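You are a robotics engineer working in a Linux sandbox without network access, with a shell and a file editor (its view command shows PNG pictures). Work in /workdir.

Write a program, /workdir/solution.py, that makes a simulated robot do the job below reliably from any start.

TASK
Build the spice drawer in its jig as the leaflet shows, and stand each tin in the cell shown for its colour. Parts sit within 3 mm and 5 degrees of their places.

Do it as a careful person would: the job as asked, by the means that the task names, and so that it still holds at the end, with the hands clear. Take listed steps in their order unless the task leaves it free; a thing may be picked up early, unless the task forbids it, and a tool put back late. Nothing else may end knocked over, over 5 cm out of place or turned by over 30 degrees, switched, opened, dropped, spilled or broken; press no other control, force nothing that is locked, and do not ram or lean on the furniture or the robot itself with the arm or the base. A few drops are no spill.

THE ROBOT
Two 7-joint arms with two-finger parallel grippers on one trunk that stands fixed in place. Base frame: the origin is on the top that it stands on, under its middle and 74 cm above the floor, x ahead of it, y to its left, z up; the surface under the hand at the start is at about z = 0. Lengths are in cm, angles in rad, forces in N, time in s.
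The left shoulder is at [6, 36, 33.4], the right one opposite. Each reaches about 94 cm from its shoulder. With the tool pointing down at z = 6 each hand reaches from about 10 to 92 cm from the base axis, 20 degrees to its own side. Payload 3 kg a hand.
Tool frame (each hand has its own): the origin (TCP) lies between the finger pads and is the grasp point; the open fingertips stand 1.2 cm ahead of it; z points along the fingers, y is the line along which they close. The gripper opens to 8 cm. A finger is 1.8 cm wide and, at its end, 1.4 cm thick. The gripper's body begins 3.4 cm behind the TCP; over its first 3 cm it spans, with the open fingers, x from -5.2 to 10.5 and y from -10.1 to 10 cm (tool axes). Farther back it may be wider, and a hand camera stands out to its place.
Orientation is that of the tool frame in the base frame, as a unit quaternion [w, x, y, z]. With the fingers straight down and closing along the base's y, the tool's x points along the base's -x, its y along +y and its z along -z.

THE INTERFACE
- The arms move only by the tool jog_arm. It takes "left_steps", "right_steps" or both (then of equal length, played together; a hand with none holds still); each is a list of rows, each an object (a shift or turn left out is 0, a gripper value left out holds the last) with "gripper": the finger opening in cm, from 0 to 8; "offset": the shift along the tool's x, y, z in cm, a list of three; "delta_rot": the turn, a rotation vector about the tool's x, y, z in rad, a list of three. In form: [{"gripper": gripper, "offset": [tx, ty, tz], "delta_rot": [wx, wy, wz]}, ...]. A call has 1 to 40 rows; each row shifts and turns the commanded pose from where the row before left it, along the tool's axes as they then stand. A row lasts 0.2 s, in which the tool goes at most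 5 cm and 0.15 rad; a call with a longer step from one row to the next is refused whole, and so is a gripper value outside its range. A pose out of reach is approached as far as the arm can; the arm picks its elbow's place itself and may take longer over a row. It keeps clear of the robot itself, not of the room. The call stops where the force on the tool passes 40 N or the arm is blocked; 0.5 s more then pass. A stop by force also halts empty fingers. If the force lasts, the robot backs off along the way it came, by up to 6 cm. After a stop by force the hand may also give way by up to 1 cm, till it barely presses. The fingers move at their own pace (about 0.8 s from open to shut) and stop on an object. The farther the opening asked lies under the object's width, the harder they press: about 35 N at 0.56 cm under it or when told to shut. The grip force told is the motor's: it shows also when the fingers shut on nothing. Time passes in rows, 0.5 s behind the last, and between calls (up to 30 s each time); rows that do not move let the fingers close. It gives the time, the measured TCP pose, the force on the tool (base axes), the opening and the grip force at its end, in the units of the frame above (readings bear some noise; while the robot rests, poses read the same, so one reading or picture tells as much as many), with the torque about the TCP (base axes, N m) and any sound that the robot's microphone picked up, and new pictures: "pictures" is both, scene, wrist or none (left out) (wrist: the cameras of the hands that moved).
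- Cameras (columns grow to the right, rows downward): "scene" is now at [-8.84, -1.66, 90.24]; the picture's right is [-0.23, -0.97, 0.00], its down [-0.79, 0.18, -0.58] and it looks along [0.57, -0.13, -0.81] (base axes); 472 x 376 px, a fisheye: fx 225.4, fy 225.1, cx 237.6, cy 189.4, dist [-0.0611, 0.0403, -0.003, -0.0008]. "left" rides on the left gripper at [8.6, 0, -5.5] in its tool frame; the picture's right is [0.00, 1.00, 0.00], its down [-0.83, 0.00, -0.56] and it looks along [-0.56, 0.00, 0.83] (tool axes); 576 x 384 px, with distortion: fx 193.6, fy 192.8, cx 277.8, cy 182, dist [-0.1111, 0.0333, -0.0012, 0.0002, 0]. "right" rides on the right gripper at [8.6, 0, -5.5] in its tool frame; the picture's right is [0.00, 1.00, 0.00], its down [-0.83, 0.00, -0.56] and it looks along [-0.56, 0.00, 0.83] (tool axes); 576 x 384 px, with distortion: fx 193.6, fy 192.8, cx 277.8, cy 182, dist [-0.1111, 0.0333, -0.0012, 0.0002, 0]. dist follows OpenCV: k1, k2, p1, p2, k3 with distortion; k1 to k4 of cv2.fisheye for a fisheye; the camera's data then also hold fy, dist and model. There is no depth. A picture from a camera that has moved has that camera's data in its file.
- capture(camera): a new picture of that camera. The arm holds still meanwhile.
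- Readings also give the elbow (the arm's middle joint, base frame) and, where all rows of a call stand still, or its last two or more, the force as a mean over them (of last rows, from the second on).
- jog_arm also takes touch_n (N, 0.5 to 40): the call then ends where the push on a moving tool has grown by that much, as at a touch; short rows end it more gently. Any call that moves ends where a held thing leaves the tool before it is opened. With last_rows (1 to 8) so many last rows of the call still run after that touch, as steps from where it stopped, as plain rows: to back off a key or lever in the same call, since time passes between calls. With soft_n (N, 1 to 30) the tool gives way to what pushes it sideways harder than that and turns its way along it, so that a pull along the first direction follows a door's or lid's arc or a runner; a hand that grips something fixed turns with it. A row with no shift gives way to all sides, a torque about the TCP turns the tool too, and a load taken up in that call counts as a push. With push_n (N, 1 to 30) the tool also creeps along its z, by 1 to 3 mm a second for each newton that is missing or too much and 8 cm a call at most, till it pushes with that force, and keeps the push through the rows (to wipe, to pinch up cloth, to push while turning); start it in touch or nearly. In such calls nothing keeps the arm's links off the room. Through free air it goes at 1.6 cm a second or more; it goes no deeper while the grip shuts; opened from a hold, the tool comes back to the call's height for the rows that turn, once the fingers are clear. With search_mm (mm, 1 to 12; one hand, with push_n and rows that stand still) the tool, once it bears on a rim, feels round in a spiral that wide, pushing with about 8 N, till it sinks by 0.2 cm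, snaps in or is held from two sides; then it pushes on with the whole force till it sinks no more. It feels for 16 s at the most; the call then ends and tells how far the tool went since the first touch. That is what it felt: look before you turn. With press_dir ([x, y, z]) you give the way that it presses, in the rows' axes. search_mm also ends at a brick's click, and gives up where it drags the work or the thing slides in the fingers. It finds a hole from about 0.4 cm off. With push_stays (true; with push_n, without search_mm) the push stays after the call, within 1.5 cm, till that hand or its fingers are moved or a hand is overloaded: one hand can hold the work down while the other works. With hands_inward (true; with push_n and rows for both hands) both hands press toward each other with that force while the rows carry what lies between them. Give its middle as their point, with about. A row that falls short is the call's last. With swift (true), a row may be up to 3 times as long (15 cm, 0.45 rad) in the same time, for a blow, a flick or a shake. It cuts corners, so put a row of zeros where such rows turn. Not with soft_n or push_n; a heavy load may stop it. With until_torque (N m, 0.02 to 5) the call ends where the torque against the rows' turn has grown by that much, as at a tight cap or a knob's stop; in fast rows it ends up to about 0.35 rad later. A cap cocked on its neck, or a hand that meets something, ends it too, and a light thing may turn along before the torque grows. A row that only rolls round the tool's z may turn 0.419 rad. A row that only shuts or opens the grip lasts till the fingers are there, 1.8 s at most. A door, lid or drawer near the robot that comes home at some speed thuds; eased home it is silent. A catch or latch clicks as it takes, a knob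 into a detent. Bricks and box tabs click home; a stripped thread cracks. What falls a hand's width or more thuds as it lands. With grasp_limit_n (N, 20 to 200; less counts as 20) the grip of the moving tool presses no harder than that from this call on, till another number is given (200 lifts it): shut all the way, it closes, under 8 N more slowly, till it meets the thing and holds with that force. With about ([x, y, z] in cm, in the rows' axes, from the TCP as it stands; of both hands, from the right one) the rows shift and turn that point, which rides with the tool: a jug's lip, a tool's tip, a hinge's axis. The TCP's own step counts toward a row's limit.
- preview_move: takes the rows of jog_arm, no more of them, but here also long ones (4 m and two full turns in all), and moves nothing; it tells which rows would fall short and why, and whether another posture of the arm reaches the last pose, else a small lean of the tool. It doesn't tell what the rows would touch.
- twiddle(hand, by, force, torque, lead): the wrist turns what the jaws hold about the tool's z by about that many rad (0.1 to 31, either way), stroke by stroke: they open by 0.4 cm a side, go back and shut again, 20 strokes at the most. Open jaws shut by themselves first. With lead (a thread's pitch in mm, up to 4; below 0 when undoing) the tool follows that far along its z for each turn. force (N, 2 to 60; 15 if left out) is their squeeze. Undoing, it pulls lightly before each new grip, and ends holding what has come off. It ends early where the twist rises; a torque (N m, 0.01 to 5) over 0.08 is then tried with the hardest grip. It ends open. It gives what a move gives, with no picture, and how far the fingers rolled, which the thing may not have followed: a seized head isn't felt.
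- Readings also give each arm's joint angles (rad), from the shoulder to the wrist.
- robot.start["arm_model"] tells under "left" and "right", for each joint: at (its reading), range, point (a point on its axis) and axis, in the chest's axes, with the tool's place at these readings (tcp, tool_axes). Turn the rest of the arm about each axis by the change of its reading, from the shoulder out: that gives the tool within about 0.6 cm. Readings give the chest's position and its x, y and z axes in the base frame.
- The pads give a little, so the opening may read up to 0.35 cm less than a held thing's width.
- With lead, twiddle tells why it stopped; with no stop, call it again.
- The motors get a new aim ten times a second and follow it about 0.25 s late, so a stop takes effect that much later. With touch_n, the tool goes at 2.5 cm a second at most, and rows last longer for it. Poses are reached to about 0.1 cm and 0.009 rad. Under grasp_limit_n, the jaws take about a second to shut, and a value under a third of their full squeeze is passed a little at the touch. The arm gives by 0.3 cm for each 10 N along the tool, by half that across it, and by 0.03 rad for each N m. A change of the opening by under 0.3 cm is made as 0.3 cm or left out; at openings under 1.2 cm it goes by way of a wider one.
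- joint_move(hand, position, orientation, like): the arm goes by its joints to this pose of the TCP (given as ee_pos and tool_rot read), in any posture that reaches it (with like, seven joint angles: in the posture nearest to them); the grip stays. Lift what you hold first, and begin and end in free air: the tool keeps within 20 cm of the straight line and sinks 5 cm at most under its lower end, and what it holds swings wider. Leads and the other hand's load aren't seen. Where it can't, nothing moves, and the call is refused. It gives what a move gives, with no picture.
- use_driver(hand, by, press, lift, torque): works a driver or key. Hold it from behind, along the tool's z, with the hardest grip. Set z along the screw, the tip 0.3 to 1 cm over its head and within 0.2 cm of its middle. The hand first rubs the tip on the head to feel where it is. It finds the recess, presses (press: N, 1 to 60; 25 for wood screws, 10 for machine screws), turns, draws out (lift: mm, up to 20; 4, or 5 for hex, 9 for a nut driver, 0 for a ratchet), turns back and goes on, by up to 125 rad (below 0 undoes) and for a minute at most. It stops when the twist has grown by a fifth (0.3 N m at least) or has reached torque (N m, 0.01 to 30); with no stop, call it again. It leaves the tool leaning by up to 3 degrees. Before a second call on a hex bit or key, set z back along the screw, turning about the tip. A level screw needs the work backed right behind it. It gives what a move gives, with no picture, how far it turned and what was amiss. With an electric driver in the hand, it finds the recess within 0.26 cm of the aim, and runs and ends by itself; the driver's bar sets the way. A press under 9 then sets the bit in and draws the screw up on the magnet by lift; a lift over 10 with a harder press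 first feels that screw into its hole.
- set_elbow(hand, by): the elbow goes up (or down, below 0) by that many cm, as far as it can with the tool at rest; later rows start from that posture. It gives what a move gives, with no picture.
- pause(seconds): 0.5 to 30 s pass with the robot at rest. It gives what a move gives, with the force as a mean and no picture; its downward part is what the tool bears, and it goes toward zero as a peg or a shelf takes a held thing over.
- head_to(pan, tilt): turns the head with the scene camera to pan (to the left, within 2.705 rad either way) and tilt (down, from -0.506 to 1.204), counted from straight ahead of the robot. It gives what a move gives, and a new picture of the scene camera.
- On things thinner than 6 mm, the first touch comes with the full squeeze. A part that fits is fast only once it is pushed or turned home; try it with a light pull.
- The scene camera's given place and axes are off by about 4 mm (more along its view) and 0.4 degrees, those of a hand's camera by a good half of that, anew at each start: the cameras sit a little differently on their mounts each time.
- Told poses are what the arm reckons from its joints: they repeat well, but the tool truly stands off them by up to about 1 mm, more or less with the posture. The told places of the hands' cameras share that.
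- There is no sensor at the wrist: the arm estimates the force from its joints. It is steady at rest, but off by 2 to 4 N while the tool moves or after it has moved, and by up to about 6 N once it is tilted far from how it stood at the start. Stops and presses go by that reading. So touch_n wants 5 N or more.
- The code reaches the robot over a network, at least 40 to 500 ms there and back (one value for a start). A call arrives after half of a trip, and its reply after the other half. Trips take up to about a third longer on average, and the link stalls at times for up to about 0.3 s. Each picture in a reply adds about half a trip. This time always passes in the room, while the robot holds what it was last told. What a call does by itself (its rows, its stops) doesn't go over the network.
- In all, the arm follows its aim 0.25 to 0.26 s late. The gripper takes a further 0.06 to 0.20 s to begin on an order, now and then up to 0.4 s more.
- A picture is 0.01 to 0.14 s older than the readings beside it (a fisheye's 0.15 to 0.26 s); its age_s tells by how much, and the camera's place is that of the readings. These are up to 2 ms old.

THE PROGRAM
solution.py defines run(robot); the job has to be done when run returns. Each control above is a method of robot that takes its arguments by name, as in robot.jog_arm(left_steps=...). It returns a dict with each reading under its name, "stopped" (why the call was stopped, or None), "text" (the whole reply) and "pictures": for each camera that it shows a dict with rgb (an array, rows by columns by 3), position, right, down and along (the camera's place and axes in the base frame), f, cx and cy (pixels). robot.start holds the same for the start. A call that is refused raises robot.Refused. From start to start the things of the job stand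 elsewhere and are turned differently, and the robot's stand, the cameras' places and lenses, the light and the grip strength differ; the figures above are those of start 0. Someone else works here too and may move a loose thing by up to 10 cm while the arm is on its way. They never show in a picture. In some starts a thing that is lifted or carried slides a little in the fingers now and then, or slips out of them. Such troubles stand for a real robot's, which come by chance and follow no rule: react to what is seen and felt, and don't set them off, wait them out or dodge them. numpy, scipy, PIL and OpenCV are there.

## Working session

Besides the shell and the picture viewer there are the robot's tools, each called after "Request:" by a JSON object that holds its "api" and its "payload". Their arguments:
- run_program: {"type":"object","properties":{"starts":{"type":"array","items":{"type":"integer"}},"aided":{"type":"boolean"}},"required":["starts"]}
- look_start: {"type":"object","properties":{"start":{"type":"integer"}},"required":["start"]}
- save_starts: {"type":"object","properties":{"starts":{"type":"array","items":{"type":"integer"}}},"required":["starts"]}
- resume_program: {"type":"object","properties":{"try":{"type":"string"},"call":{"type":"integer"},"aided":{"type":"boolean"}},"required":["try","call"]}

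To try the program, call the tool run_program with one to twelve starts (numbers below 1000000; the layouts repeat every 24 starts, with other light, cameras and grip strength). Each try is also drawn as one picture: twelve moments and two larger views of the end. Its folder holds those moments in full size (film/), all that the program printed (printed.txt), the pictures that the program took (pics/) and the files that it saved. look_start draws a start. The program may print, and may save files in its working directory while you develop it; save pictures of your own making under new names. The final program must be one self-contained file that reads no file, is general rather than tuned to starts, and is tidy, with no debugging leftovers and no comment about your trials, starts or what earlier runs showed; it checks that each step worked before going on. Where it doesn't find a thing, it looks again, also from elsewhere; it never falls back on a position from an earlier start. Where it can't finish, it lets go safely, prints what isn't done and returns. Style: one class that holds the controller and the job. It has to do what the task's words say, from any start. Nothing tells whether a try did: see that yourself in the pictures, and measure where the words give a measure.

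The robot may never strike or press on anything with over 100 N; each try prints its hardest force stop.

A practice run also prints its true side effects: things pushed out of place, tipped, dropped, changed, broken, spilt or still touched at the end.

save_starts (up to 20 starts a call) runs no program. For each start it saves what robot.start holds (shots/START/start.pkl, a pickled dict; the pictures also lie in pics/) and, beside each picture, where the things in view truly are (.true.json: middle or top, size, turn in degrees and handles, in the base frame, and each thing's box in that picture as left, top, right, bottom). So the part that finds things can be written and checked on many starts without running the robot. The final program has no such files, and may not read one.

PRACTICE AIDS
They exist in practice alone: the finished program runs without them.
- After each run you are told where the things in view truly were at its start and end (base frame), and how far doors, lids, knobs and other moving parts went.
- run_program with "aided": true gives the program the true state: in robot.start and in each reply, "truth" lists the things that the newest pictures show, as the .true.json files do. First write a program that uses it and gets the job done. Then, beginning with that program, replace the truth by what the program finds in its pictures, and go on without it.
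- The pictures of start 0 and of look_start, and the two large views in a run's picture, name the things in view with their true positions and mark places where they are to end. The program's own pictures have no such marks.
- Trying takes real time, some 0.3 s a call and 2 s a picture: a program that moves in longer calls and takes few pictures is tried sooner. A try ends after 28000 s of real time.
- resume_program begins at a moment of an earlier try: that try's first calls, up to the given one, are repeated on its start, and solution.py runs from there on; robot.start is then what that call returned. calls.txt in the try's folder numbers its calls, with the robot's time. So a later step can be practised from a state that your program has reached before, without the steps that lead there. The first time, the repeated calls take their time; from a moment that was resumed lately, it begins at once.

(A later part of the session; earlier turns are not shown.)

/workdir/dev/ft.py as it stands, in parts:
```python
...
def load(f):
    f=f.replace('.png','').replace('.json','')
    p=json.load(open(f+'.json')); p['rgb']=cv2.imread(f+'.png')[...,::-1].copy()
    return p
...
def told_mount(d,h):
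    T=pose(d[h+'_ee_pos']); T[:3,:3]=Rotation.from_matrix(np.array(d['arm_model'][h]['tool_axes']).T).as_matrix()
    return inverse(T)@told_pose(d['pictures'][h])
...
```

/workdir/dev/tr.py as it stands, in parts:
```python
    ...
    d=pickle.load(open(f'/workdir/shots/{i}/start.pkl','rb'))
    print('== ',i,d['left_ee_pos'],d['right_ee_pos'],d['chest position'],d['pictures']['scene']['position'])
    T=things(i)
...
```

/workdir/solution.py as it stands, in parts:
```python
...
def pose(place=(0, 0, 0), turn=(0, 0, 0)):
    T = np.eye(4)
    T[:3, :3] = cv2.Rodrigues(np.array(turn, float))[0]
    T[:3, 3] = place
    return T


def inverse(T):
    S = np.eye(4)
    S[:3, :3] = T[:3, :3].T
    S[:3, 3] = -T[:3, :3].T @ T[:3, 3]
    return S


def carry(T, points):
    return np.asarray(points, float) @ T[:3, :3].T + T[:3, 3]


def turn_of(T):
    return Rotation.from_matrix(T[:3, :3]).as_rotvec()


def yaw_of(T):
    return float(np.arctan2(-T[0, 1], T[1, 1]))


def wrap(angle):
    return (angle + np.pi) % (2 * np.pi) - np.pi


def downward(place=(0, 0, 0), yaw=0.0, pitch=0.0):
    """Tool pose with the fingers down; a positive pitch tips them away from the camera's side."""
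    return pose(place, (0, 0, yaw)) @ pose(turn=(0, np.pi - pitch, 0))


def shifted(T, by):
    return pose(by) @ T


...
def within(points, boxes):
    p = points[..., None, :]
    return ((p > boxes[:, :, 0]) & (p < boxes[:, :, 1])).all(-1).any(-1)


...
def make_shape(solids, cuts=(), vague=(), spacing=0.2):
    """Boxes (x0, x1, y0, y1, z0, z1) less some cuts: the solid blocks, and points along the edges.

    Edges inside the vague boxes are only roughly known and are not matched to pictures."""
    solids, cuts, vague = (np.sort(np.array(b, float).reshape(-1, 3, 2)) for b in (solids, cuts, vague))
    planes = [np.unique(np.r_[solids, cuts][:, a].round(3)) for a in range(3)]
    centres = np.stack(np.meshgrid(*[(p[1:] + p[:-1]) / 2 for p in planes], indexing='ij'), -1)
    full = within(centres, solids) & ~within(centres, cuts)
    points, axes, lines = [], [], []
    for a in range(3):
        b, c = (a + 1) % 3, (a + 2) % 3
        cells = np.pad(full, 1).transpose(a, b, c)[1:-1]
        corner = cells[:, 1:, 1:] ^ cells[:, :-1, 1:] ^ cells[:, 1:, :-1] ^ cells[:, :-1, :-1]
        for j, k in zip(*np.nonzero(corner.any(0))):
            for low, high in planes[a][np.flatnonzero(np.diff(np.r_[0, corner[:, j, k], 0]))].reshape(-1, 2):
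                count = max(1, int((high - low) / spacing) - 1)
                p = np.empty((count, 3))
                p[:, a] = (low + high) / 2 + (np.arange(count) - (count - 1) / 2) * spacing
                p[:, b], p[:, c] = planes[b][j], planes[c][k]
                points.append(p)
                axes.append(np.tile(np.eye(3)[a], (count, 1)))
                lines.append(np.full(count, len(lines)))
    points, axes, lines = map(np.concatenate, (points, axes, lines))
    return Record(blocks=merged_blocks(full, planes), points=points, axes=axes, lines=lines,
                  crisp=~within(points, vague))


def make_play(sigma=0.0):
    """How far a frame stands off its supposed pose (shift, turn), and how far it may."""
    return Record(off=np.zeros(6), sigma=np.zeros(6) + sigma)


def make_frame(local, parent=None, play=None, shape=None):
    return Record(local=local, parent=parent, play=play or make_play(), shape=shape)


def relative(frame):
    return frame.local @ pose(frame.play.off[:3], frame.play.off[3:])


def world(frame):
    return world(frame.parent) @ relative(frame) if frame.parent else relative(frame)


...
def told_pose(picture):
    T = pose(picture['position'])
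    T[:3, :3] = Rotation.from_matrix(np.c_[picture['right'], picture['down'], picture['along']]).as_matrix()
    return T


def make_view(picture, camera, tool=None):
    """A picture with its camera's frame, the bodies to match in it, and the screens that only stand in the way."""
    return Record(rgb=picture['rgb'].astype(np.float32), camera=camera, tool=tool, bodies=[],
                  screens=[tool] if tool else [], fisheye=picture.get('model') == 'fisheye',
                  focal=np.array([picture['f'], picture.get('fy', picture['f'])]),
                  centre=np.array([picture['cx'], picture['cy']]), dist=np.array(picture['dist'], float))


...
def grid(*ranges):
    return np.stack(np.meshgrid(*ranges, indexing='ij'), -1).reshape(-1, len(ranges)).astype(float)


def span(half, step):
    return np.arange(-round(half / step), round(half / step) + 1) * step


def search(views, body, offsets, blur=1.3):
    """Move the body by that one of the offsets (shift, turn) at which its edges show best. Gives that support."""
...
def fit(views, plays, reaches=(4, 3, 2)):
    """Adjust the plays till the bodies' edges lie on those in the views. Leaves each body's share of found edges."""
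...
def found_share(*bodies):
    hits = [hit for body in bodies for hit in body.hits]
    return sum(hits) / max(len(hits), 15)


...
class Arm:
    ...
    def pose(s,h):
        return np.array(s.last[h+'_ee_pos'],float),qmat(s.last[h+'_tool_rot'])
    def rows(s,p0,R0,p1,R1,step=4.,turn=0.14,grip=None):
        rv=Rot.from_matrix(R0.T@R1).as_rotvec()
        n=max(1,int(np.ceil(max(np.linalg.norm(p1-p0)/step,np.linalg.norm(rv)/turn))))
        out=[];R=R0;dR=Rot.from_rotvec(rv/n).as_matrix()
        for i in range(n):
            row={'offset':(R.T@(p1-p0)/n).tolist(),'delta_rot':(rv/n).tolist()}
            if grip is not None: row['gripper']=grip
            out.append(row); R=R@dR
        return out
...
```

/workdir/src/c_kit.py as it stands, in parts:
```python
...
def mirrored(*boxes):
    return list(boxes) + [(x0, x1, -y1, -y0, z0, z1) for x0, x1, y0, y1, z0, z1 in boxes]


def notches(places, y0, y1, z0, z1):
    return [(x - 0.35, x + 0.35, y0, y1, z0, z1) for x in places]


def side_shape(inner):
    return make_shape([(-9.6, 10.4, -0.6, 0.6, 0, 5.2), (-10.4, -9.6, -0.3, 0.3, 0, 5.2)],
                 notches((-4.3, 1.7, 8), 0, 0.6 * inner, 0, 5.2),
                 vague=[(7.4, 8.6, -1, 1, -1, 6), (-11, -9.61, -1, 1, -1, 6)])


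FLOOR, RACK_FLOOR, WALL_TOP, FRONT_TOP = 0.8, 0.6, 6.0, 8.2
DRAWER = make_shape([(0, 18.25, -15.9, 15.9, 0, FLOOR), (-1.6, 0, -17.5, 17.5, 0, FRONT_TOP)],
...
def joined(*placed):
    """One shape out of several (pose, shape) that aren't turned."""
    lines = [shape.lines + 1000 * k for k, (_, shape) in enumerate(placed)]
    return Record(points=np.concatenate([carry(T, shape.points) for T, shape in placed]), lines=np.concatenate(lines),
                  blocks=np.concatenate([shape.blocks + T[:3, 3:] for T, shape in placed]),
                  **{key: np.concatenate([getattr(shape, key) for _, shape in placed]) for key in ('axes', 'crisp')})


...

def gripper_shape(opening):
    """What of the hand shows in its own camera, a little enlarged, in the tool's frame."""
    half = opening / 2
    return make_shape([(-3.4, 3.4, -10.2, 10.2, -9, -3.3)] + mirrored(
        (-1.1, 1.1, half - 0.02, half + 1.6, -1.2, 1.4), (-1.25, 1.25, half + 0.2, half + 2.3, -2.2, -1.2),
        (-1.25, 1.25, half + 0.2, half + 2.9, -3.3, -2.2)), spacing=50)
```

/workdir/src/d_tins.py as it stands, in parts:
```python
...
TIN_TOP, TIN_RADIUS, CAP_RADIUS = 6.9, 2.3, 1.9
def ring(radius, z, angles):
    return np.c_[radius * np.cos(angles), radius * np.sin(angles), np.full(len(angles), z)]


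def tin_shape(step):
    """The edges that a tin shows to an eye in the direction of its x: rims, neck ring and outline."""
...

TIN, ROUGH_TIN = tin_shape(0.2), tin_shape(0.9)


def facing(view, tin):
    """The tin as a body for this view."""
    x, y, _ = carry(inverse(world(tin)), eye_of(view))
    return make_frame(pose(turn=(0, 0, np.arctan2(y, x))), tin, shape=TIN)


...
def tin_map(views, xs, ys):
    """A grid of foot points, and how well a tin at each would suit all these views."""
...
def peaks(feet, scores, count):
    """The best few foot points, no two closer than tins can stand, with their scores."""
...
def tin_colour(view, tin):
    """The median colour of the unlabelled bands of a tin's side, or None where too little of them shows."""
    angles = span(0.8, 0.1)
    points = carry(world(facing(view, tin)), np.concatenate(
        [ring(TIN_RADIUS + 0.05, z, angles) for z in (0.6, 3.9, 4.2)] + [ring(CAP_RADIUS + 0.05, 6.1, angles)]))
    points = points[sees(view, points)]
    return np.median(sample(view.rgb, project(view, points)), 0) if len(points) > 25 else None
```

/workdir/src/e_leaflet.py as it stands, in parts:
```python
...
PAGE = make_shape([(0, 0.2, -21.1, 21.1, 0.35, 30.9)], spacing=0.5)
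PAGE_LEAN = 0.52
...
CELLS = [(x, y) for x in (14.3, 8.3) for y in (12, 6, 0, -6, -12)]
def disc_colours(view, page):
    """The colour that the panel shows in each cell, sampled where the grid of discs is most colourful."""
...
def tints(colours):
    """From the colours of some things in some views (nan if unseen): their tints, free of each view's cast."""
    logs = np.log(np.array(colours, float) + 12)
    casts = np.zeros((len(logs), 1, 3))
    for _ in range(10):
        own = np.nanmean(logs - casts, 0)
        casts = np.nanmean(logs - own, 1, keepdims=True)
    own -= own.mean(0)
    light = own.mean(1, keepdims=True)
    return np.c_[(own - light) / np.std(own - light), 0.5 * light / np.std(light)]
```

```bash
cd /workdir && python - <<'EOF'
s=open('src/c_kit.py').read()
a=s.index('FLOOR, RACK_FLOOR'); b=s.index('def gripper_shape')
s=s[:a]+'''def joined(a, b):
    return Record(lines=np.r_[a.lines, b.lines + a.lines.max() + 1],
                  **{key: np.r_[getattr(a, key), getattr(b, key)] for key in ('blocks', 'points', 'axes', 'crisp')})


def make_board(name, shape, racked, place, yaw=0.0, grip=0.0, entries=(6.0,), drop=0.0):
    """A board's places in rack and drawer, where along it to grip, the heights of its foot at which it meets slots,
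    and how far over the floor the hand must leave it to stay off the drawer's front."""
    low, high = shape.blocks[:, :, 0].min(0), shape.blocks[:, :, 1].max(0)
    return Record(name=name, shape=shape, racked=pose((*racked, RACK_FLOOR)), seated=pose((*place, FLOOR), (0, 0, yaw)),
                  grip=grip, entries=entries, drop=drop, half=high[0], thick=high[1] - low[1], height=high[2],
                  frame=None, done=False)


def make_boards():
    """The boards in the order of the leaflet."""
    across = -np.pi / 2
    return [make_board('left side', LEFT_SIDE, (7.1, 21.5), (9.6, 15.3), grip=-1.0, entries=(FRONT_TOP,)),
            make_board('right side', RIGHT_SIDE, (7.1, 25.2), (9.6, -15.3), grip=-1.0, entries=(FRONT_TOP,)),
            make_board('back', BACK, (7.5, 28.9), (17.6, 0), across),
            make_board('rear long divider', LONG, (7.5, 32.6), (11.3, 0), across),
            make_board('front long divider', LONG, (7.5, 36.3), (5.3, 0), across, drop=1.3)] + [
        make_board(f'short divider {k + 1}', SHORT, racked, (10.65, 6 * k - 9), grip=2.0, entries=(6.0, 2.6))
        for k, racked in enumerate([(15.9, 40), (15.9, 43.7), (-1, 40), (-1, 43.7)])]


FLOOR, RACK_FLOOR, FRONT_TOP = 0.8, 0.6, 8.2
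DRAWER = joined(make_shape([(0, 18.25, -15.9, 15.9, 0, FLOOR), (-1.6, 0, -17.5, 17.5, 0, FRONT_TOP)],
                           mirrored((-0.83, 0, 14.95, 15.65, FLOOR, FRONT_TOP))),
                make_shape([(-2.07, -1.6, -17.5, 17.5, 0, FRONT_TOP)]))
FIXTURES = make_shape([(-7.5, 22.5, 19.5, 45.5, 0, 2.1), (-5.5, -2.07, -2, 2, 2, 6)]
                      + mirrored((18.1, 21.5, 13.6, 17.2, 0, 3.6)), spacing=50)
LEFT_SIDE, RIGHT_SIDE = side_shape(-1), side_shape(1)
BACK = make_shape([(-14.7, 14.7, -0.6, 0.6, 0, 5.2), (-15.25, 15.25, -0.3, 0.3, 0, 5.2)],
                  notches((-9, -3, 3, 9), -0.6, -0.05, 0, 5.2),
                  vague=[(14.6, 16, -1, 1, -1, 6), (-16, -14.6, -1, 1, -1, 6)])
LONG = make_shape([(-15.23, 15.23, -0.3, 0.3, 0, 3.6)], notches((-9, -3, 3, 9), -0.3, 0.3, 1.77, 3.6))
SHORT = make_shape([(-6.7, 6.7, -0.3, 0.3, 0, 3.6)], notches((-5.35, 0.65), -0.3, 0.3, 0, 1.83))


'''+s[b:]
s=s.replace('''5.2)],
                 notches((-4.3, 1.7, 8), 0, 0.6 * inner, 0, 5.2),
                 vague''','''5.2)],
                      notches((-4.3, 1.7, 8), 0, 0.6 * inner, 0, 5.2),
                      vague''')
open('src/c_kit.py','w').write(s)
EOF
cat > src/f_arms.py <<'EOF'


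# ---------------------------------------------------------------- arms, and ways for them

CRUISE = 17.0
MOUNT_ERROR = (0.17, 0.17, 0.17, 0.003, 0.003, 0.003)
ARM_ERROR = (0.05, 0.05, 0.05, 0.0015, 0.0015, 0.0015)
ARM_JITTER = (0.01, 0.01, 0.01, 0.0004, 0.0004, 0.0004)


def make_hand(start, name):
    model, tool = start['arm_model'][name], pose(start[name + '_ee_pos'])
    tool[:3, :3] = Rotation.from_matrix(np.transpose(model['tool_axes'])).as_matrix()
    return Record(name=name, side=1 if name == 'left' else -1, load=None, parked=False,
                  shoulder=np.add(model['point'][0], start['chest position'])[:2],
                  mount=inverse(tool) @ told_pose(start['pictures'][name]), play=make_play(MOUNT_ERROR))


def hand_room(opening):
    """The boxes that a hand and its wrist fill, in the tool's frame."""
    half = opening / 2
    return np.reshape([(-5.2, 10.5, -10.1, 10.1, -11, -3.4), (-6, 6, -6, 6, -28, -11)] + mirrored(
        (-0.9, 0.9, half, half + 1.5, -1.2, 1.2), (-1.1, 1.1, half, half + 2.8, -3.4, -1.2)), (-1, 3, 2))


def bounds(points):
    return np.c_[points.min(0), points.max(0)]


def surface(blocks, spacing=1.5):
    """Points all over the tops and sides of some boxes."""
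    clouds = []
    for block in blocks:
        points = grid(*[np.linspace(low, high, int((high - low) / spacing) + 2) for low, high in block])
        clouds.append(points[(points == block[:, 1]).any(1) | (points[:, :2] == block[:2, 0]).any(1)])
    return np.concatenate(clouds)


def column(foot, top, radius):
    return np.concatenate([ring(radius, 0, span(3, 0.4)) + centre for centre in np.linspace(foot, top, 12)])


def clearance(cloud, room, T):
    """The gap between a cloud of points and the boxes of a room at that pose."""
    points = carry(inverse(T), cloud[np.abs(cloud - T[:3, 3]).max(1) < 30])[:, None]
    gaps = np.maximum(np.maximum(room[:, :, 0] - points, points - room[:, :, 1]), 0)
    return np.linalg.norm(gaps, axis=-1).min(initial=10)


def polar(hand, T):
    """A tool pose about the hand's shoulder: radius, bearing, height, yaw off the bearing, pitch."""
    x, y = T[:2, 3] - hand.shoulder
    bearing, yaw, middle = np.arctan2(y, x), yaw_of(T), -hand.side * np.pi / 4
    pitch = np.arctan2(T[0, 2] * np.cos(yaw) + T[1, 2] * np.sin(yaw), -T[2, 2])
    return np.array([np.hypot(x, y), bearing, T[2, 3], middle + wrap(yaw - bearing - middle), pitch])


def may_reach(hand, T):
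    """A rough test by the wrist's distance and twist."""
    wrist = np.linalg.norm(carry(T, (0, 0, -20.7))[:2] - hand.shoulder)
    return 30.5 < wrist < 79 and abs(polar(hand, T)[3] + hand.side * np.pi / 4) < 2.6


def sweep(hand, stops):
    """Closely spaced poses through some polar ones."""
    poses = []
    for a, b in zip(stops, stops[1:]):
        count = int(np.ceil(np.linalg.norm((b - a) / (4, 4 / max(a[0], b[0]), 4, 0.13, 0.13))))
        for radius, bearing, z, yaw, pitch in np.linspace(a, b, count + 1)[1:]:
            place = hand.shoulder + radius * np.array([np.cos(bearing), np.sin(bearing)])
            poses.append(downward((*place, z), yaw + bearing, pitch))
    return poses


def ways(hand, start, goal, room, cloud, height=CRUISE):
    """Ways up, around the shoulder and down again on which the room stays clear of the cloud."""
    a, b = polar(hand, start), polar(hand, goal)
    for z in (height, height + 8, 40):
        over_a, over_b = (np.r_[p[:2], max(p[2], z), p[3:]] for p in (a, b))
        for radius in (None, 36, 48, 60):
            inner = [np.r_[radius, p[1:4], 0] for p in (over_a, over_b) if radius]
            across = sweep(hand, [over_a, *inner, over_b])
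            margin = min(1.2, *(clearance(cloud, room, T) - 0.1 for T in across[:1] + across[-1:]), 1.2)
            if margin > 0 and all(clearance(cloud, room, T) > margin for T in across):
                yield sweep(hand, [a, over_a]) + across + sweep(hand, [over_b, b])[:-1] + [goal]


def rows_through(poses, step=4.5, turn=0.145):
    """The rows of jog_arm that lead from the first pose through the others."""
    rows = []
    for a, b in zip(poses, poses[1:]):
        change = inverse(a) @ b
        shift, spin = change[:3, 3], turn_of(change)
        count = int(max(np.linalg.norm(shift) / step, np.linalg.norm(spin) / turn)) + 1
        rows += [{'offset': (carry(pose(turn=-spin * k / count), shift) / count).tolist(),
                  'delta_rot': (spin / count).tolist()} for k in range(count)]
    return rows


def apart(A, B):
    """How far two poses differ: in place, and in turn."""
    return np.linalg.norm(A[:3, 3] - B[:3, 3]), np.linalg.norm(turn_of(inverse(A) @ B))
EOF
cat > src/g_job.py <<'EOF'


# ---------------------------------------------------------------- the job

SEATED = (0.04, 0.04, 0.02, 0.004, 0.001, 0.002)
LOOSE = (0.3, 0.15, 0.2, 0.02, 0.02, 0.01)
HELD = (0.4, 0.015, 0.4, 0.003, 0.05, 0.003)
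NUDGES = [(0, 0), (0, 0), (0.1, 0), (-0.1, 0), (0, 0.1), (0, -0.1), (0.12, 0.12), (-0.12, -0.12), (0.12, -0.12),
          (-0.12, 0.12)]


class Job:
    def __init__(self, robot):
        self.robot, self.now = robot, robot.start
        self.left, self.right = make_hand(robot.start, 'left'), make_hand(robot.start, 'right')
        self.jig = self.fixtures = self.page = self.discs = None
        self.boards = make_boards()
        self.tins = [Record(name=f'tin {k + 1}', cell=cell, frame=None, done=False) for k, cell in enumerate(CELLS)]

    # ------------------------------------------------------------ moving

    def tool(self, hand):
        w, *axis = self.now[hand.name + '_tool_rot']
        return pose(self.now[hand.name + '_ee_pos'], Rotation.from_quat([*axis, w]).as_rotvec())

    def width(self, hand):
        return self.now[hand.name + '_width']

    def jog(self, hand, rows, **options):
        """Play the rows. Tells whether they ran to their end."""
        hand.parked = False
        for first in range(0, len(rows), 40):
            self.now = self.robot.jog_arm(**{hand.name + '_steps': rows[first:first + 40]}, **options)
            if self.now['stopped']:
                return False
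        return True

    def move(self, hand, *poses, step=4.5, **options):
        return self.jog(hand, rows_through([self.tool(hand), *poses], step), **options)

    def slide(self, hand, by, step=2.0, **options):
        return self.move(hand, shifted(self.tool(hand), by), step=step, **options)

    def to_height(self, hand, z, step=2.0, **options):
        return self.slide(hand, (0, 0, z - self.tool(hand)[2, 3]), step, **options)

    def settle(self, hand, place, within=0.03):
        for _ in range(3):
            miss = place - self.tool(hand)[:3, 3]
            if np.linalg.norm(miss) > within:
                self.slide(hand, miss)

    def grip(self, hand, opening):
        self.jog(hand, [{'gripper': float(opening)}])
        return self.width(hand)

    def can_follow(self, hand, poses):
        poses = [self.tool(hand)] + poses[::-(len(poses) // 39 + 1)][::-1]
        try:
            reply = self.robot.preview_move(**{hand.name + '_steps': rows_through(poses, 400, 7)})
        except self.robot.Refused:
            return False
        return 'fall short' not in reply['text']

    def obstacles(self, *spared):
        """Points on all that is known to stand about, but for the spared things and those in hand."""
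        clouds = [column((0, 0, 0), (0, 0, 4), 8), column((0, 0, 0), (-4, 0, 40), 4)]
        clouds += [column((6, y, 0), (6, y, 33), 7) for y in (-36, 36)]
        spared = [id(thing) for thing in (*spared, self.left.load, self.right.load)]
        frames = [self.jig, self.fixtures, self.page] + [t.frame for t in self.boards + self.tins if id(t) not in spared]
        for frame in filter(None, frames):
            clouds.append(carry(world(frame), TIN_SURFACE if frame.shape is TIN else surface(frame.shape.blocks)))
        return np.concatenate(clouds)

    def room(self, hand):
        room = hand_room(self.width(hand))
        if hand.load:
            corners = grid(*bounds(surface(hand.load.frame.shape.blocks, 99)))
            room = np.r_[room, [bounds(carry(relative(hand.load.frame), corners))]]
        return room

    def travel(self, hand, goal, height=CRUISE):
        other = self.right if hand is self.left else self.left
        if self.jig and not other.parked:
            self.park(other)
        self.follow(hand, goal, height)

    def follow(self, hand, goal, height):
        for way in ways(hand, self.tool(hand), goal, self.room(hand), self.obstacles(), height):
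            if self.can_follow(hand, way):
                if not self.move(hand, *way):
                    raise RuntimeError(f'the {hand.name} arm was stopped on its way')
                if np.any(np.greater(apart(self.tool(hand), goal), (0.3, 0.02))):
                    self.move(hand, goal)
                if np.all(np.less(apart(self.tool(hand), goal), (0.5, 0.04))):
                    return
                break
        raise RuntimeError(f'the {hand.name} hand finds no way to {np.round(goal[:3, 3])}')

    def park(self, hand):
        self.follow(hand, downward((30, 62 * hand.side, 35), 0.5 * hand.side), 33)
        hand.parked = True

    # ------------------------------------------------------------ looking

    def look(self, hand, error=ARM_JITTER):
        picture = self.robot.capture(camera=hand.name)['pictures'][hand.name]
        tool = make_frame(told_pose(picture) @ inverse(hand.mount), play=make_play(error),
                          shape=gripper_shape(max(self.width(hand), 0.1)))
        return make_view(picture, make_frame(hand.mount, tool, hand.play), tool)

    def look_from(self, hand, goal, height=CRUISE):
        self.travel(hand, goal, height)
        return self.look(hand, ARM_ERROR)

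    def stage(self, views, bodies):
        """Have the views match these bodies; all else that is known to stand about only hides them."""
        things = [t.frame for t in self.boards + self.tins if t is not self.left.load and t is not self.right.load]
        known = [f for f in [self.jig, self.fixtures, self.page] + things if f and not any(f is b for b in bodies)]
        for view in views:
            view.bodies = [facing(view, body) if body.shape is TIN else body for body in bodies]
            view.screens = known + ([view.tool] if view.tool else [])

    def at_jig(self, x, y, z, yaw=0.0, pitch=0.0):
        return downward((*carry(world(self.jig), (x, y, 0))[:2], z), yaw_of(world(self.jig)) + yaw, pitch)

    def built(self):
        return [self.jig] + [board.frame for board in self.boards if board.done]

    def overview(self, aside=0.0):
        """Views of the whole table: by the head, with both arms out of its way, and by the hands from high up."""
        for hand in (self.right, self.left):
            if not hand.parked:
                self.park(hand)
        picture = self.robot.capture(camera='scene')['pictures']['scene']
        views = [make_view(picture, make_frame(told_pose(picture), play=make_play((0.4, 0.4, 0.5, 0.005, 0.005, 0.005))))]
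        for hand, places in ((self.right, [(38, -48), (56, -42), (54, -12), (33, -15)]), (self.left, [(33, 10)])):
            self.grip(hand, 0)
            views += [self.look_from(hand, downward((x - aside / 3, y - aside * hand.side, 33), 0, -0.44), 33)
                      for x, y in places]
            if hand is self.right:
                self.park(hand)
        return views

    def find_jig(self, views):
        jig = make_frame(pose((30, 5, 0)), play=make_play((1, 1, 0, 0, 0, 0.05)), shape=DRAWER)
        views = [views[0], *views[-2:]]
        self.stage(views, [jig])
        search(views, jig, grid(span(14, 0.6), span(35, 0.6), [0], [0], [0], span(0.18, 0.06)), 1.6)
        search(views[1:], jig, grid(span(2, 0.25), span(2, 0.25), [0], [0], [0], span(0.06, 0.02)))
        fit(views[1:], [jig.play])
        if found_share(jig) < 0.45:
            raise RuntimeError('the jig is not found')
        jig.local, jig.play.off = world(jig), np.zeros(6)
        self.jig, self.fixtures = jig, make_frame(pose(), jig, shape=FIXTURES)
        for board in self.boards:
            board.frame = make_frame(board.racked, jig, make_play((0.3, 0.1, 0.03, 0.02, 0, 0.003)), board.shape)

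    def find_leaflet(self, views):
        lean, nominal = pose(turn=(0, PAGE_LEAN, 0)), world(self.jig) @ pose((25, 0, 0))
        page = make_frame(nominal @ lean, shape=PAGE)
        self.page = None
        self.stage(views, [page])
        moves = [inverse(lean) @ pose((x, y, 0), (0, 0, yaw)) @ lean
                 for x, y, yaw in grid(span(6, 0.5), span(6, 0.5), span(0.15, 0.025))]
        search(views, page, np.array([np.r_[T[:3, 3], turn_of(T)] for T in moves]), 2)
        foot = make_frame(world(page) @ inverse(lean), play=make_play((1, 1, 0, 0, 0, 0.05)))
        self.page = make_frame(lean, foot, make_play((0, 0, 0.3, 0, 0.02, 0)), PAGE)
        self.stage(views, [self.page])
        fit(views, [foot.play, self.page.play], (8, 6, 4, 3, 2))
        if found_share(self.page) < 0.4:
            raise RuntimeError('the leaflet is not found')

    def read_leaflet(self, views):
        foot = self.page.parent
        close = self.look_from(self.left, downward(carry(world(foot), (-6, -11, 15)), yaw_of(world(foot)), 0.26))
        self.stage(views + [close], [self.page])
        fit(views + [close], [foot.play, self.page.play])
        self.discs = disc_colours(close, self.page)

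    def calibrate(self, views):
        """Find how the cameras sit on their mounts from how the drawer looks from several sides."""
        self.grip(self.left, 8)
        close = [self.look_from(self.left, self.at_jig(*place)) for place in (
            (10, -14, 14), (9, -2, 14, 0.87), (14, 0, 22, 0, -0.17), (9, 6, 14, -np.pi / 2))]
        wrists = views[1:] + close
        self.stage(views + close, [self.jig])
        fit(wrists, [self.jig.play, self.left.play, self.right.play] + [v.tool.play for v in wrists], (6, 4, 3, 2))
        if found_share(self.jig) < 0.5:
            raise RuntimeError('the drawer does not look as it should')
        fit(views[:1], [views[0].camera.play])
        self.jig.local, self.jig.play = world(self.jig), make_play((0.15, 0.15, 0.07, 0.002, 0.002, 0.004))

    def find_tins(self, views):
        """Find the tins that aren't in their cells yet, and tell by their colours which is which."""
        wanted = [k for k, tin in enumerate(self.tins) if not tin.done]
        for k in wanted:
            self.tins[k].frame = None
        self.stage(views, [])
        feet, scores = tin_map(views, np.arange(-6, 76, 0.4), np.arange(-68, 40, 0.4))
        for frame, taken in ((self.jig, [(-4, 22, -19, 19, -1, 1), (-8, 23, 19, 46, -1, 1)]),
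                             (self.page.parent, [(-1, 18, -22, 22, -1, 1)]),
                             (make_frame(pose()), [(-9, 8, -7, 7, -1, 1)] + mirrored((-9, 13, 27, 45, -1, 1)))):
            scores[within(carry(inverse(world(frame)), feet), np.reshape(taken, (-1, 3, 2)))] = 0
        guesses = peaks(feet, scores, len(wanted) + 2)
        frames = [make_frame(pose(foot), play=make_play((0.5, 0.5, 0, 0, 0, 0)), shape=TIN) for foot, _ in guesses]
        self.stage(views[1:], frames)
        fit(views[1:], [frame.play for frame in frames])
        merits = [score + found_share(*[v.bodies[k] for v in views[1:]]) / 2 for k, (_, score) in enumerate(guesses)]
        frames = [frames[k] for k in np.argsort(merits)[::-1][:len(wanted)] if merits[k] > 0.55]
        if len(frames) < len(wanted):
            raise RuntimeError('not all tins are found')
        self.stage(views, frames)
        seen = tints([[tin_colour(view, frame) for frame in frames] for view in views])
        shown = tints([self.discs[wanted]])
        for k, choice in zip(wanted, linear_sum_assignment(((shown[:, None] - seen) ** 2).sum(-1))[1]):
            self.tins[k].frame = frames[choice]

    def survey(self):
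        views = self.overview()
        self.find_jig(views)
        self.find_leaflet(views)
        self.calibrate(views)
        self.read_leaflet(views)
        self.find_tins(views)

    # ------------------------------------------------------------ boards

    def grip_pose(self, board, along, pitch=0.0):
        T = world(board.frame)
        return downward(carry(T, (along, 0, board.height - 0.6)), yaw_of(T), pitch)

    def sight_racked(self, board, along, pitch=0.0):
        """Hover over a board in the rack and see where it stands. Gives the pose to grip it in."""
        hand = self.left
        self.grip(hand, board.thick + 1.4)
        self.travel(hand, shifted(self.grip_pose(board, along, pitch), (0, 0, 4.5)), 14)
        view, racked = self.look(hand), [b.frame for b in self.boards if not b.done]
        self.stage([view], racked)
        search([view], board.frame, grid(span(1.2, 0.1), span(0.3, 0.1), [0], [0], [0], [0]))
        fit([view], [frame.play for frame in racked])
        if found_share(board.frame) < 0.4:
            raise RuntimeError(f'the {board.name} is not where it was')
        return self.grip_pose(board, along, pitch)

    def clasp(self, board, grip):
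        hand = self.left
        self.move(hand, shifted(grip, (0, 0, 2.3)))
        if not self.move(hand, grip, step=0.5, touch_n=10):
            raise RuntimeError(f'the fingers met something at the {board.name}')
        if abs(self.grip(hand, 0) - board.thick) > 0.25:
            raise RuntimeError(f'the {board.name} is not between the fingers')

    def draw_out(self, board):
        """Slide a board that stands too near the shoulder along its lane till the upright hand reaches it."""
        hand, along = self.left, min(board.half - 1.4, 6.5)
        lane = world(board.frame)[:3, 0]
        start = carry(world(board.frame), (board.grip, 0, 0))
        by = next(d for d in np.arange(0, 20, 0.5) if np.linalg.norm((start + d * lane)[:2] - hand.shoulder) > 31)
        if by < 0.6:
            return
        radius = polar(hand, self.grip_pose(board, along))[0]
        self.clasp(board, self.sight_racked(board, along, -0.05 * max(32 - radius, 0)))
        before = self.tool(hand)[:3, 3]
        self.slide(hand, (0, 0, 0.15))
        self.slide(hand, by * lane, 0.5, touch_n=15)
        self.to_height(hand, before[2])
        self.grip(hand, board.thick + 1.4)
        board.frame.local = relative(board.frame) @ pose(((self.tool(hand)[:3, 3] - before) @ lane, 0, 0))
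        board.frame.play.off[:] = 0
        self.slide(hand, (0, 0, 4))

    def take_board(self, board):
        hand = self.left
        self.draw_out(board)
        self.clasp(board, self.sight_racked(board, board.grip))
        x, _, z = carry(inverse(self.tool(hand)), world(board.frame)[:3, 3])
        board.frame = make_frame(pose((x, 0, z), (0, np.pi, 0)), play=make_play(HELD), shape=board.shape)
        hand.load = board
        self.to_height(hand, 12, 1.5)

    def sight_held(self, hand, views, wide=False):
        """Measure the thing in the hand and what is built in the same pictures."""
        held, built = hand.load.frame, self.built()
        self.stage(views, built)
        for view in views:
            body = make_frame(held.local, view.tool, held.play, held.shape)
            view.bodies.append(facing(view, body) if held.shape is TIN else body)
        kept = hand.play.off.copy()
        fit(views, [held.play] + [frame.play for frame in built] + [view.tool.play for view in views], (6, 4, 3, 2))
        hand.play.off = kept
        return found_share(*[view.bodies[-1] for view in views])

    def slot_pose(self, board):
        """Where a board has to stand to meet the slots of those that it crosses."""
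        nominal, crossings = world(self.jig) @ board.seated, []
        for host in self.boards:
            if host.done and abs(host.seated[:3, 0] @ board.seated[:3, 0]) < 0.5:
                point = np.array([carry(inverse(board.seated), host.seated[:3, 3])[0], 0, 3])
                moved = inverse(nominal) @ world(host.frame) @ inverse(host.seated) @ board.seated
                crossings.append((point[0], *(carry(moved, point) - point)[:2]))
        if not crossings:
            return nominal
        along, dx, dy = np.transpose(crossings)
        yaw, y = np.polyfit(along, dy, 1)
        return nominal @ pose((dx.mean(), y, 0), (0, 0, yaw))

    def over_slot(self, board, foot, nudge=(0, 0)):
        """The tool pose that holds the board's foot at that height, in line with its slots."""
        return self.slot_pose(board) @ pose((*nudge, foot - FLOOR)) @ inverse(relative(board.frame))

    def line_up(self, board, foot, nudge, views):
        hand = self.left
        for _ in range(3):
            views = views + [self.look(hand)]
            if self.sight_held(hand, views) < 0.35:
                raise RuntimeError(f'the {board.name} is not seen in the hand')
            tool, goal = world(views[-1].tool), self.over_slot(board, foot, nudge)
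            self.jog(hand, rows_through([tool, goal], 1.0))
            self.settle(hand, goal[:3, 3] + views[-1].tool.local[:3, 3] - tool[:3, 3])
            if np.all(np.less(apart(tool, goal), (0.3, 0.006))):
                return

    def enter(self, board, entry, nudge, views):
        """Line the board up over its slots and start it in them. Tells whether it went in level."""
        hand = self.left
        self.line_up(board, entry + 0.4, nudge, views)
        before = relative(board.frame)
        free = self.slide(hand, (0, 0, -1.1), 0.15, touch_n=7)
        self.sight_held(hand, [self.look(hand)])
        ends = [(-board.half, 0, 0), (board.half, 0, 0)]
        lift = (carry(before, ends) - carry(relative(board.frame), ends))[:, 2]
        return free and np.abs(lift).max() < 0.3 and abs(lift[1] - lift[0]) < 0.3

    def insert(self, board):
        hand, views = self.left, []
        hover = self.over_slot(board, board.entries[0] + 0.5)
        if board.half > 12:
            self.travel(hand, hover @ pose((7, 0, 0)), 15)
            views = [self.look(hand)]
            self.move(hand, hover)
        else:
            self.travel(hand, hover, 15)
        for entry in board.entries:
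            self.to_height(hand, self.over_slot(board, entry + 0.4)[2, 3], 0.25, touch_n=10)
            for nudge in NUDGES:
                if self.enter(board, entry, nudge, views):
                    break
                views = []
                self.slide(hand, (0, 0, 1.2), 0.5)
            else:
                raise RuntimeError(f'the {board.name} does not go into its slots')
            views = []
        depth = self.over_slot(board, FLOOR + board.drop)[2, 3]
        self.to_height(hand, depth - (0 if board.drop else 0.5), 0.25, touch_n=15)
        self.grip(hand, board.thick + 1.2)
        hand.load = None
        board.frame = make_frame(board.seated, self.jig, make_play(LOOSE), board.shape)
        self.to_height(hand, 11)

    def press(self, board, along):
        hand = self.left
        top = carry(world(self.jig) @ board.seated, (along, 0, board.height + 1.2))
        self.grip(hand, 0)
        self.move(hand, downward((*top[:2], self.tool(hand)[2, 3]), yaw_of(world(board.frame))))
        self.to_height(hand, top[2] + 2.5, touch_n=15)
        self.to_height(hand, top[2] - 0.7, 0.25, touch_n=15)
        self.to_height(hand, 11)

    def check_seated(self, board):
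        hand = self.left
        if board.drop:
            self.press(board, board.grip)
        view, built = self.look(hand), self.built()
        self.stage([view], built + [board.frame])
        fit([view], [frame.play for frame in built + [board.frame]], (6, 4, 3, 2))
        ends = [(-board.half, 0, 0), (board.half, 0, 0)]
        off = carry(inverse(board.seated) @ relative(board.frame), ends) - ends
        if found_share(board.frame) < 0.35 or np.abs(off).max() > 0.35:
            raise RuntimeError(f'the {board.name} does not sit in its place')
        board.frame, board.done = make_frame(board.seated, self.jig, make_play(SEATED), board.shape), True

    def mount_board(self, board):
        self.take_board(board)
        self.insert(board)
        self.check_seated(board)

    # ------------------------------------------------------------ the whole

    def run(self):
        self.survey()
        for board in self.boards:
            self.mount_board(board)


def run(robot):
    Job(robot).run()
EOF
python - <<'EOF'
s=open('/workdir/src/d_tins.py').read()
s=s.replace('''TIN, ROUGH_TIN = tin_shape(0.2), tin_shape(0.9)
''','''TIN, ROUGH_TIN = tin_shape(0.2), tin_shape(0.9)
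TIN_SURFACE = np.concatenate([ring(radius, z, span(3, 0.3)) for radius, z in (
    (TIN_RADIUS, 3.5), (TIN_RADIUS, 4.8), (CAP_RADIUS, 6), (CAP_RADIUS, TIN_TOP), (0.8, TIN_TOP))])
''')
s=s.replace("or None where too little","or nan where too little").replace("if len(points) > 25 else None","if len(points) > 25 else np.full(3, np.nan)")
open('/workdir/src/d_tins.py','w').write(s)
s=open('/workdir/src/e_leaflet.py').read()
s=s.replace("(own - light) / np.std(own - light), 0.5 * light / np.std(light)]","(own - light) / (np.std(own - light) + 0.01), 0.5 * light / (np.std(light) + 0.1)]")
open('/workdir/src/e_leaflet.py','w').write(s)
EOF
cat > dev/spy.py <<'EOF'


# ---- development wrapper
import pickle, traceback, time as _time, sys as _sys
np.set_printoptions(precision=2, suppress=True, linewidth=200)
class Spy:
    def __init__(s, robot):
        s.r = robot; s.start = robot.start; s.Refused = robot.Refused; s.log = []; s.n = 0; s.truth = None
    def __getattr__(s, name):
        def call(**kw):
            s.n += 1
            try: r = getattr(s.r, name)(**kw)
            except s.Refused as e:
                s.log.append((name, kw, str(e))); print('  REFUSED', name, e); raise
            s.log.append((name, kw, r))
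            if 'truth' in r: s.truth = r['truth']
            if name == 'preview_move' and 'fall short' in r['text']: print('  #%d preview' % s.n, r['text'][:200])
            if r.get('stopped'):
                h = 'left' if 'left_steps' in kw else 'right'
                print('  #%d STOP' % s.n, r['stopped'][:110], r.get(h + '_ee_pos'), r.get(h + '_wrist_force'))
            if 'sound' in r['text'] or 'heard' in r['text']: print('  #%d SOUND' % s.n, [l for l in r['text'].split('\n') if 'sound' in l or 'heard' in l])
            return r
        return call
def trace(job, spy):
    def wrap_(name, after):
        f = getattr(job, name)
        def g(*a, **k):
            r = f(*a, **k)
            try: after(r, *a, **k)
            except Exception: traceback.print_exc(file=_sys.stdout)
            return r
        setattr(job, name, g)
    def off(f): return np.r_[f.play.off[:3], 100 * f.play.off[3:]]
    def truth(p):
        if not spy.truth: return ''
        t = min(spy.truth, key=lambda t: np.linalg.norm(np.array(t['centre'][:2]) - p[:2]))
        return 'T %s %s y%s t%s %s' % (t['name'][:7], t['centre'], t['yaw'], t['tilt'], t['foot_top_z'])
    H = {
     'survey': lambda r: print('#%d survey jig' % spy.n, world(job.jig)[:2, 3], '%.4f' % yaw_of(world(job.jig)), 'page', world(job.page.parent)[:2, 3], 'L', off(job.left), 'R', off(job.right), '\n   tins', *[world(t.frame)[:2, 3].round(1) for t in job.tins]),
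     'sight_racked': lambda r, b, *a: print('#%d ==' % spy.n, b.name, 'racked', world(b.frame)[:3, 3], off(b.frame), 'share %.2f' % found_share(b.frame), truth(world(b.frame)[:3, 3])),
     'sight_held': lambda r, h, V, **k: print('  #%d held' % spy.n, len(V), off(h.load.frame), 'jig', off(job.jig), 'share %.2f %.2f' % (r, found_share(*job.built())), 'tcp', job.tool(h)[:3, 3],
          *(['miss', (lambda T: np.r_[T[:3, 3], 100 * turn_of(T)])(inverse(job.slot_pose(h.load)) @ world(V[-1].bodies[-1]))] if hasattr(h.load, 'seated') else [])),
     'enter': lambda r, b, e, n, V: print('  #%d ENTER' % spy.n, b.name, e, n, r, job.now['left_wrist_force']),
     'check_seated': lambda r, b: print('  #%d seated' % spy.n, b.name, truth(world(b.frame)[:3, 3]), 't', job.now['time_s']),
    }
    for k, v in H.items():
        if hasattr(job, k): wrap_(k, v)
def run(robot):
    spy = robot if hasattr(robot, 'log') else Spy(robot); job = Job(spy); trace(job, spy); t0 = _time.process_time()
    globals()['JOB'] = job
    try: globals().get('script', Job.run)(job)
    except Exception: traceback.print_exc(file=_sys.stdout)
    print('END calls', spy.n, 'cpu %.0f' % (_time.process_time() - t0), 't', job.now['time_s'])
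    if spy is not robot: pickle.dump((robot.start, spy.log), open('log.pkl', 'wb'))
EOF
cat > mk.sh <<'EOF'
#!/bin/bash
cd /workdir; cat src/[a-z]_*.py "$@" > solution.py; python -m pyflakes solution.py 2>/dev/null; python -c "import solution"
EOF
chmod +x mk.sh; ./mk.sh dev/spy.py; wc solution.py
```

```text
 1065  6143 51755 solution.py
```

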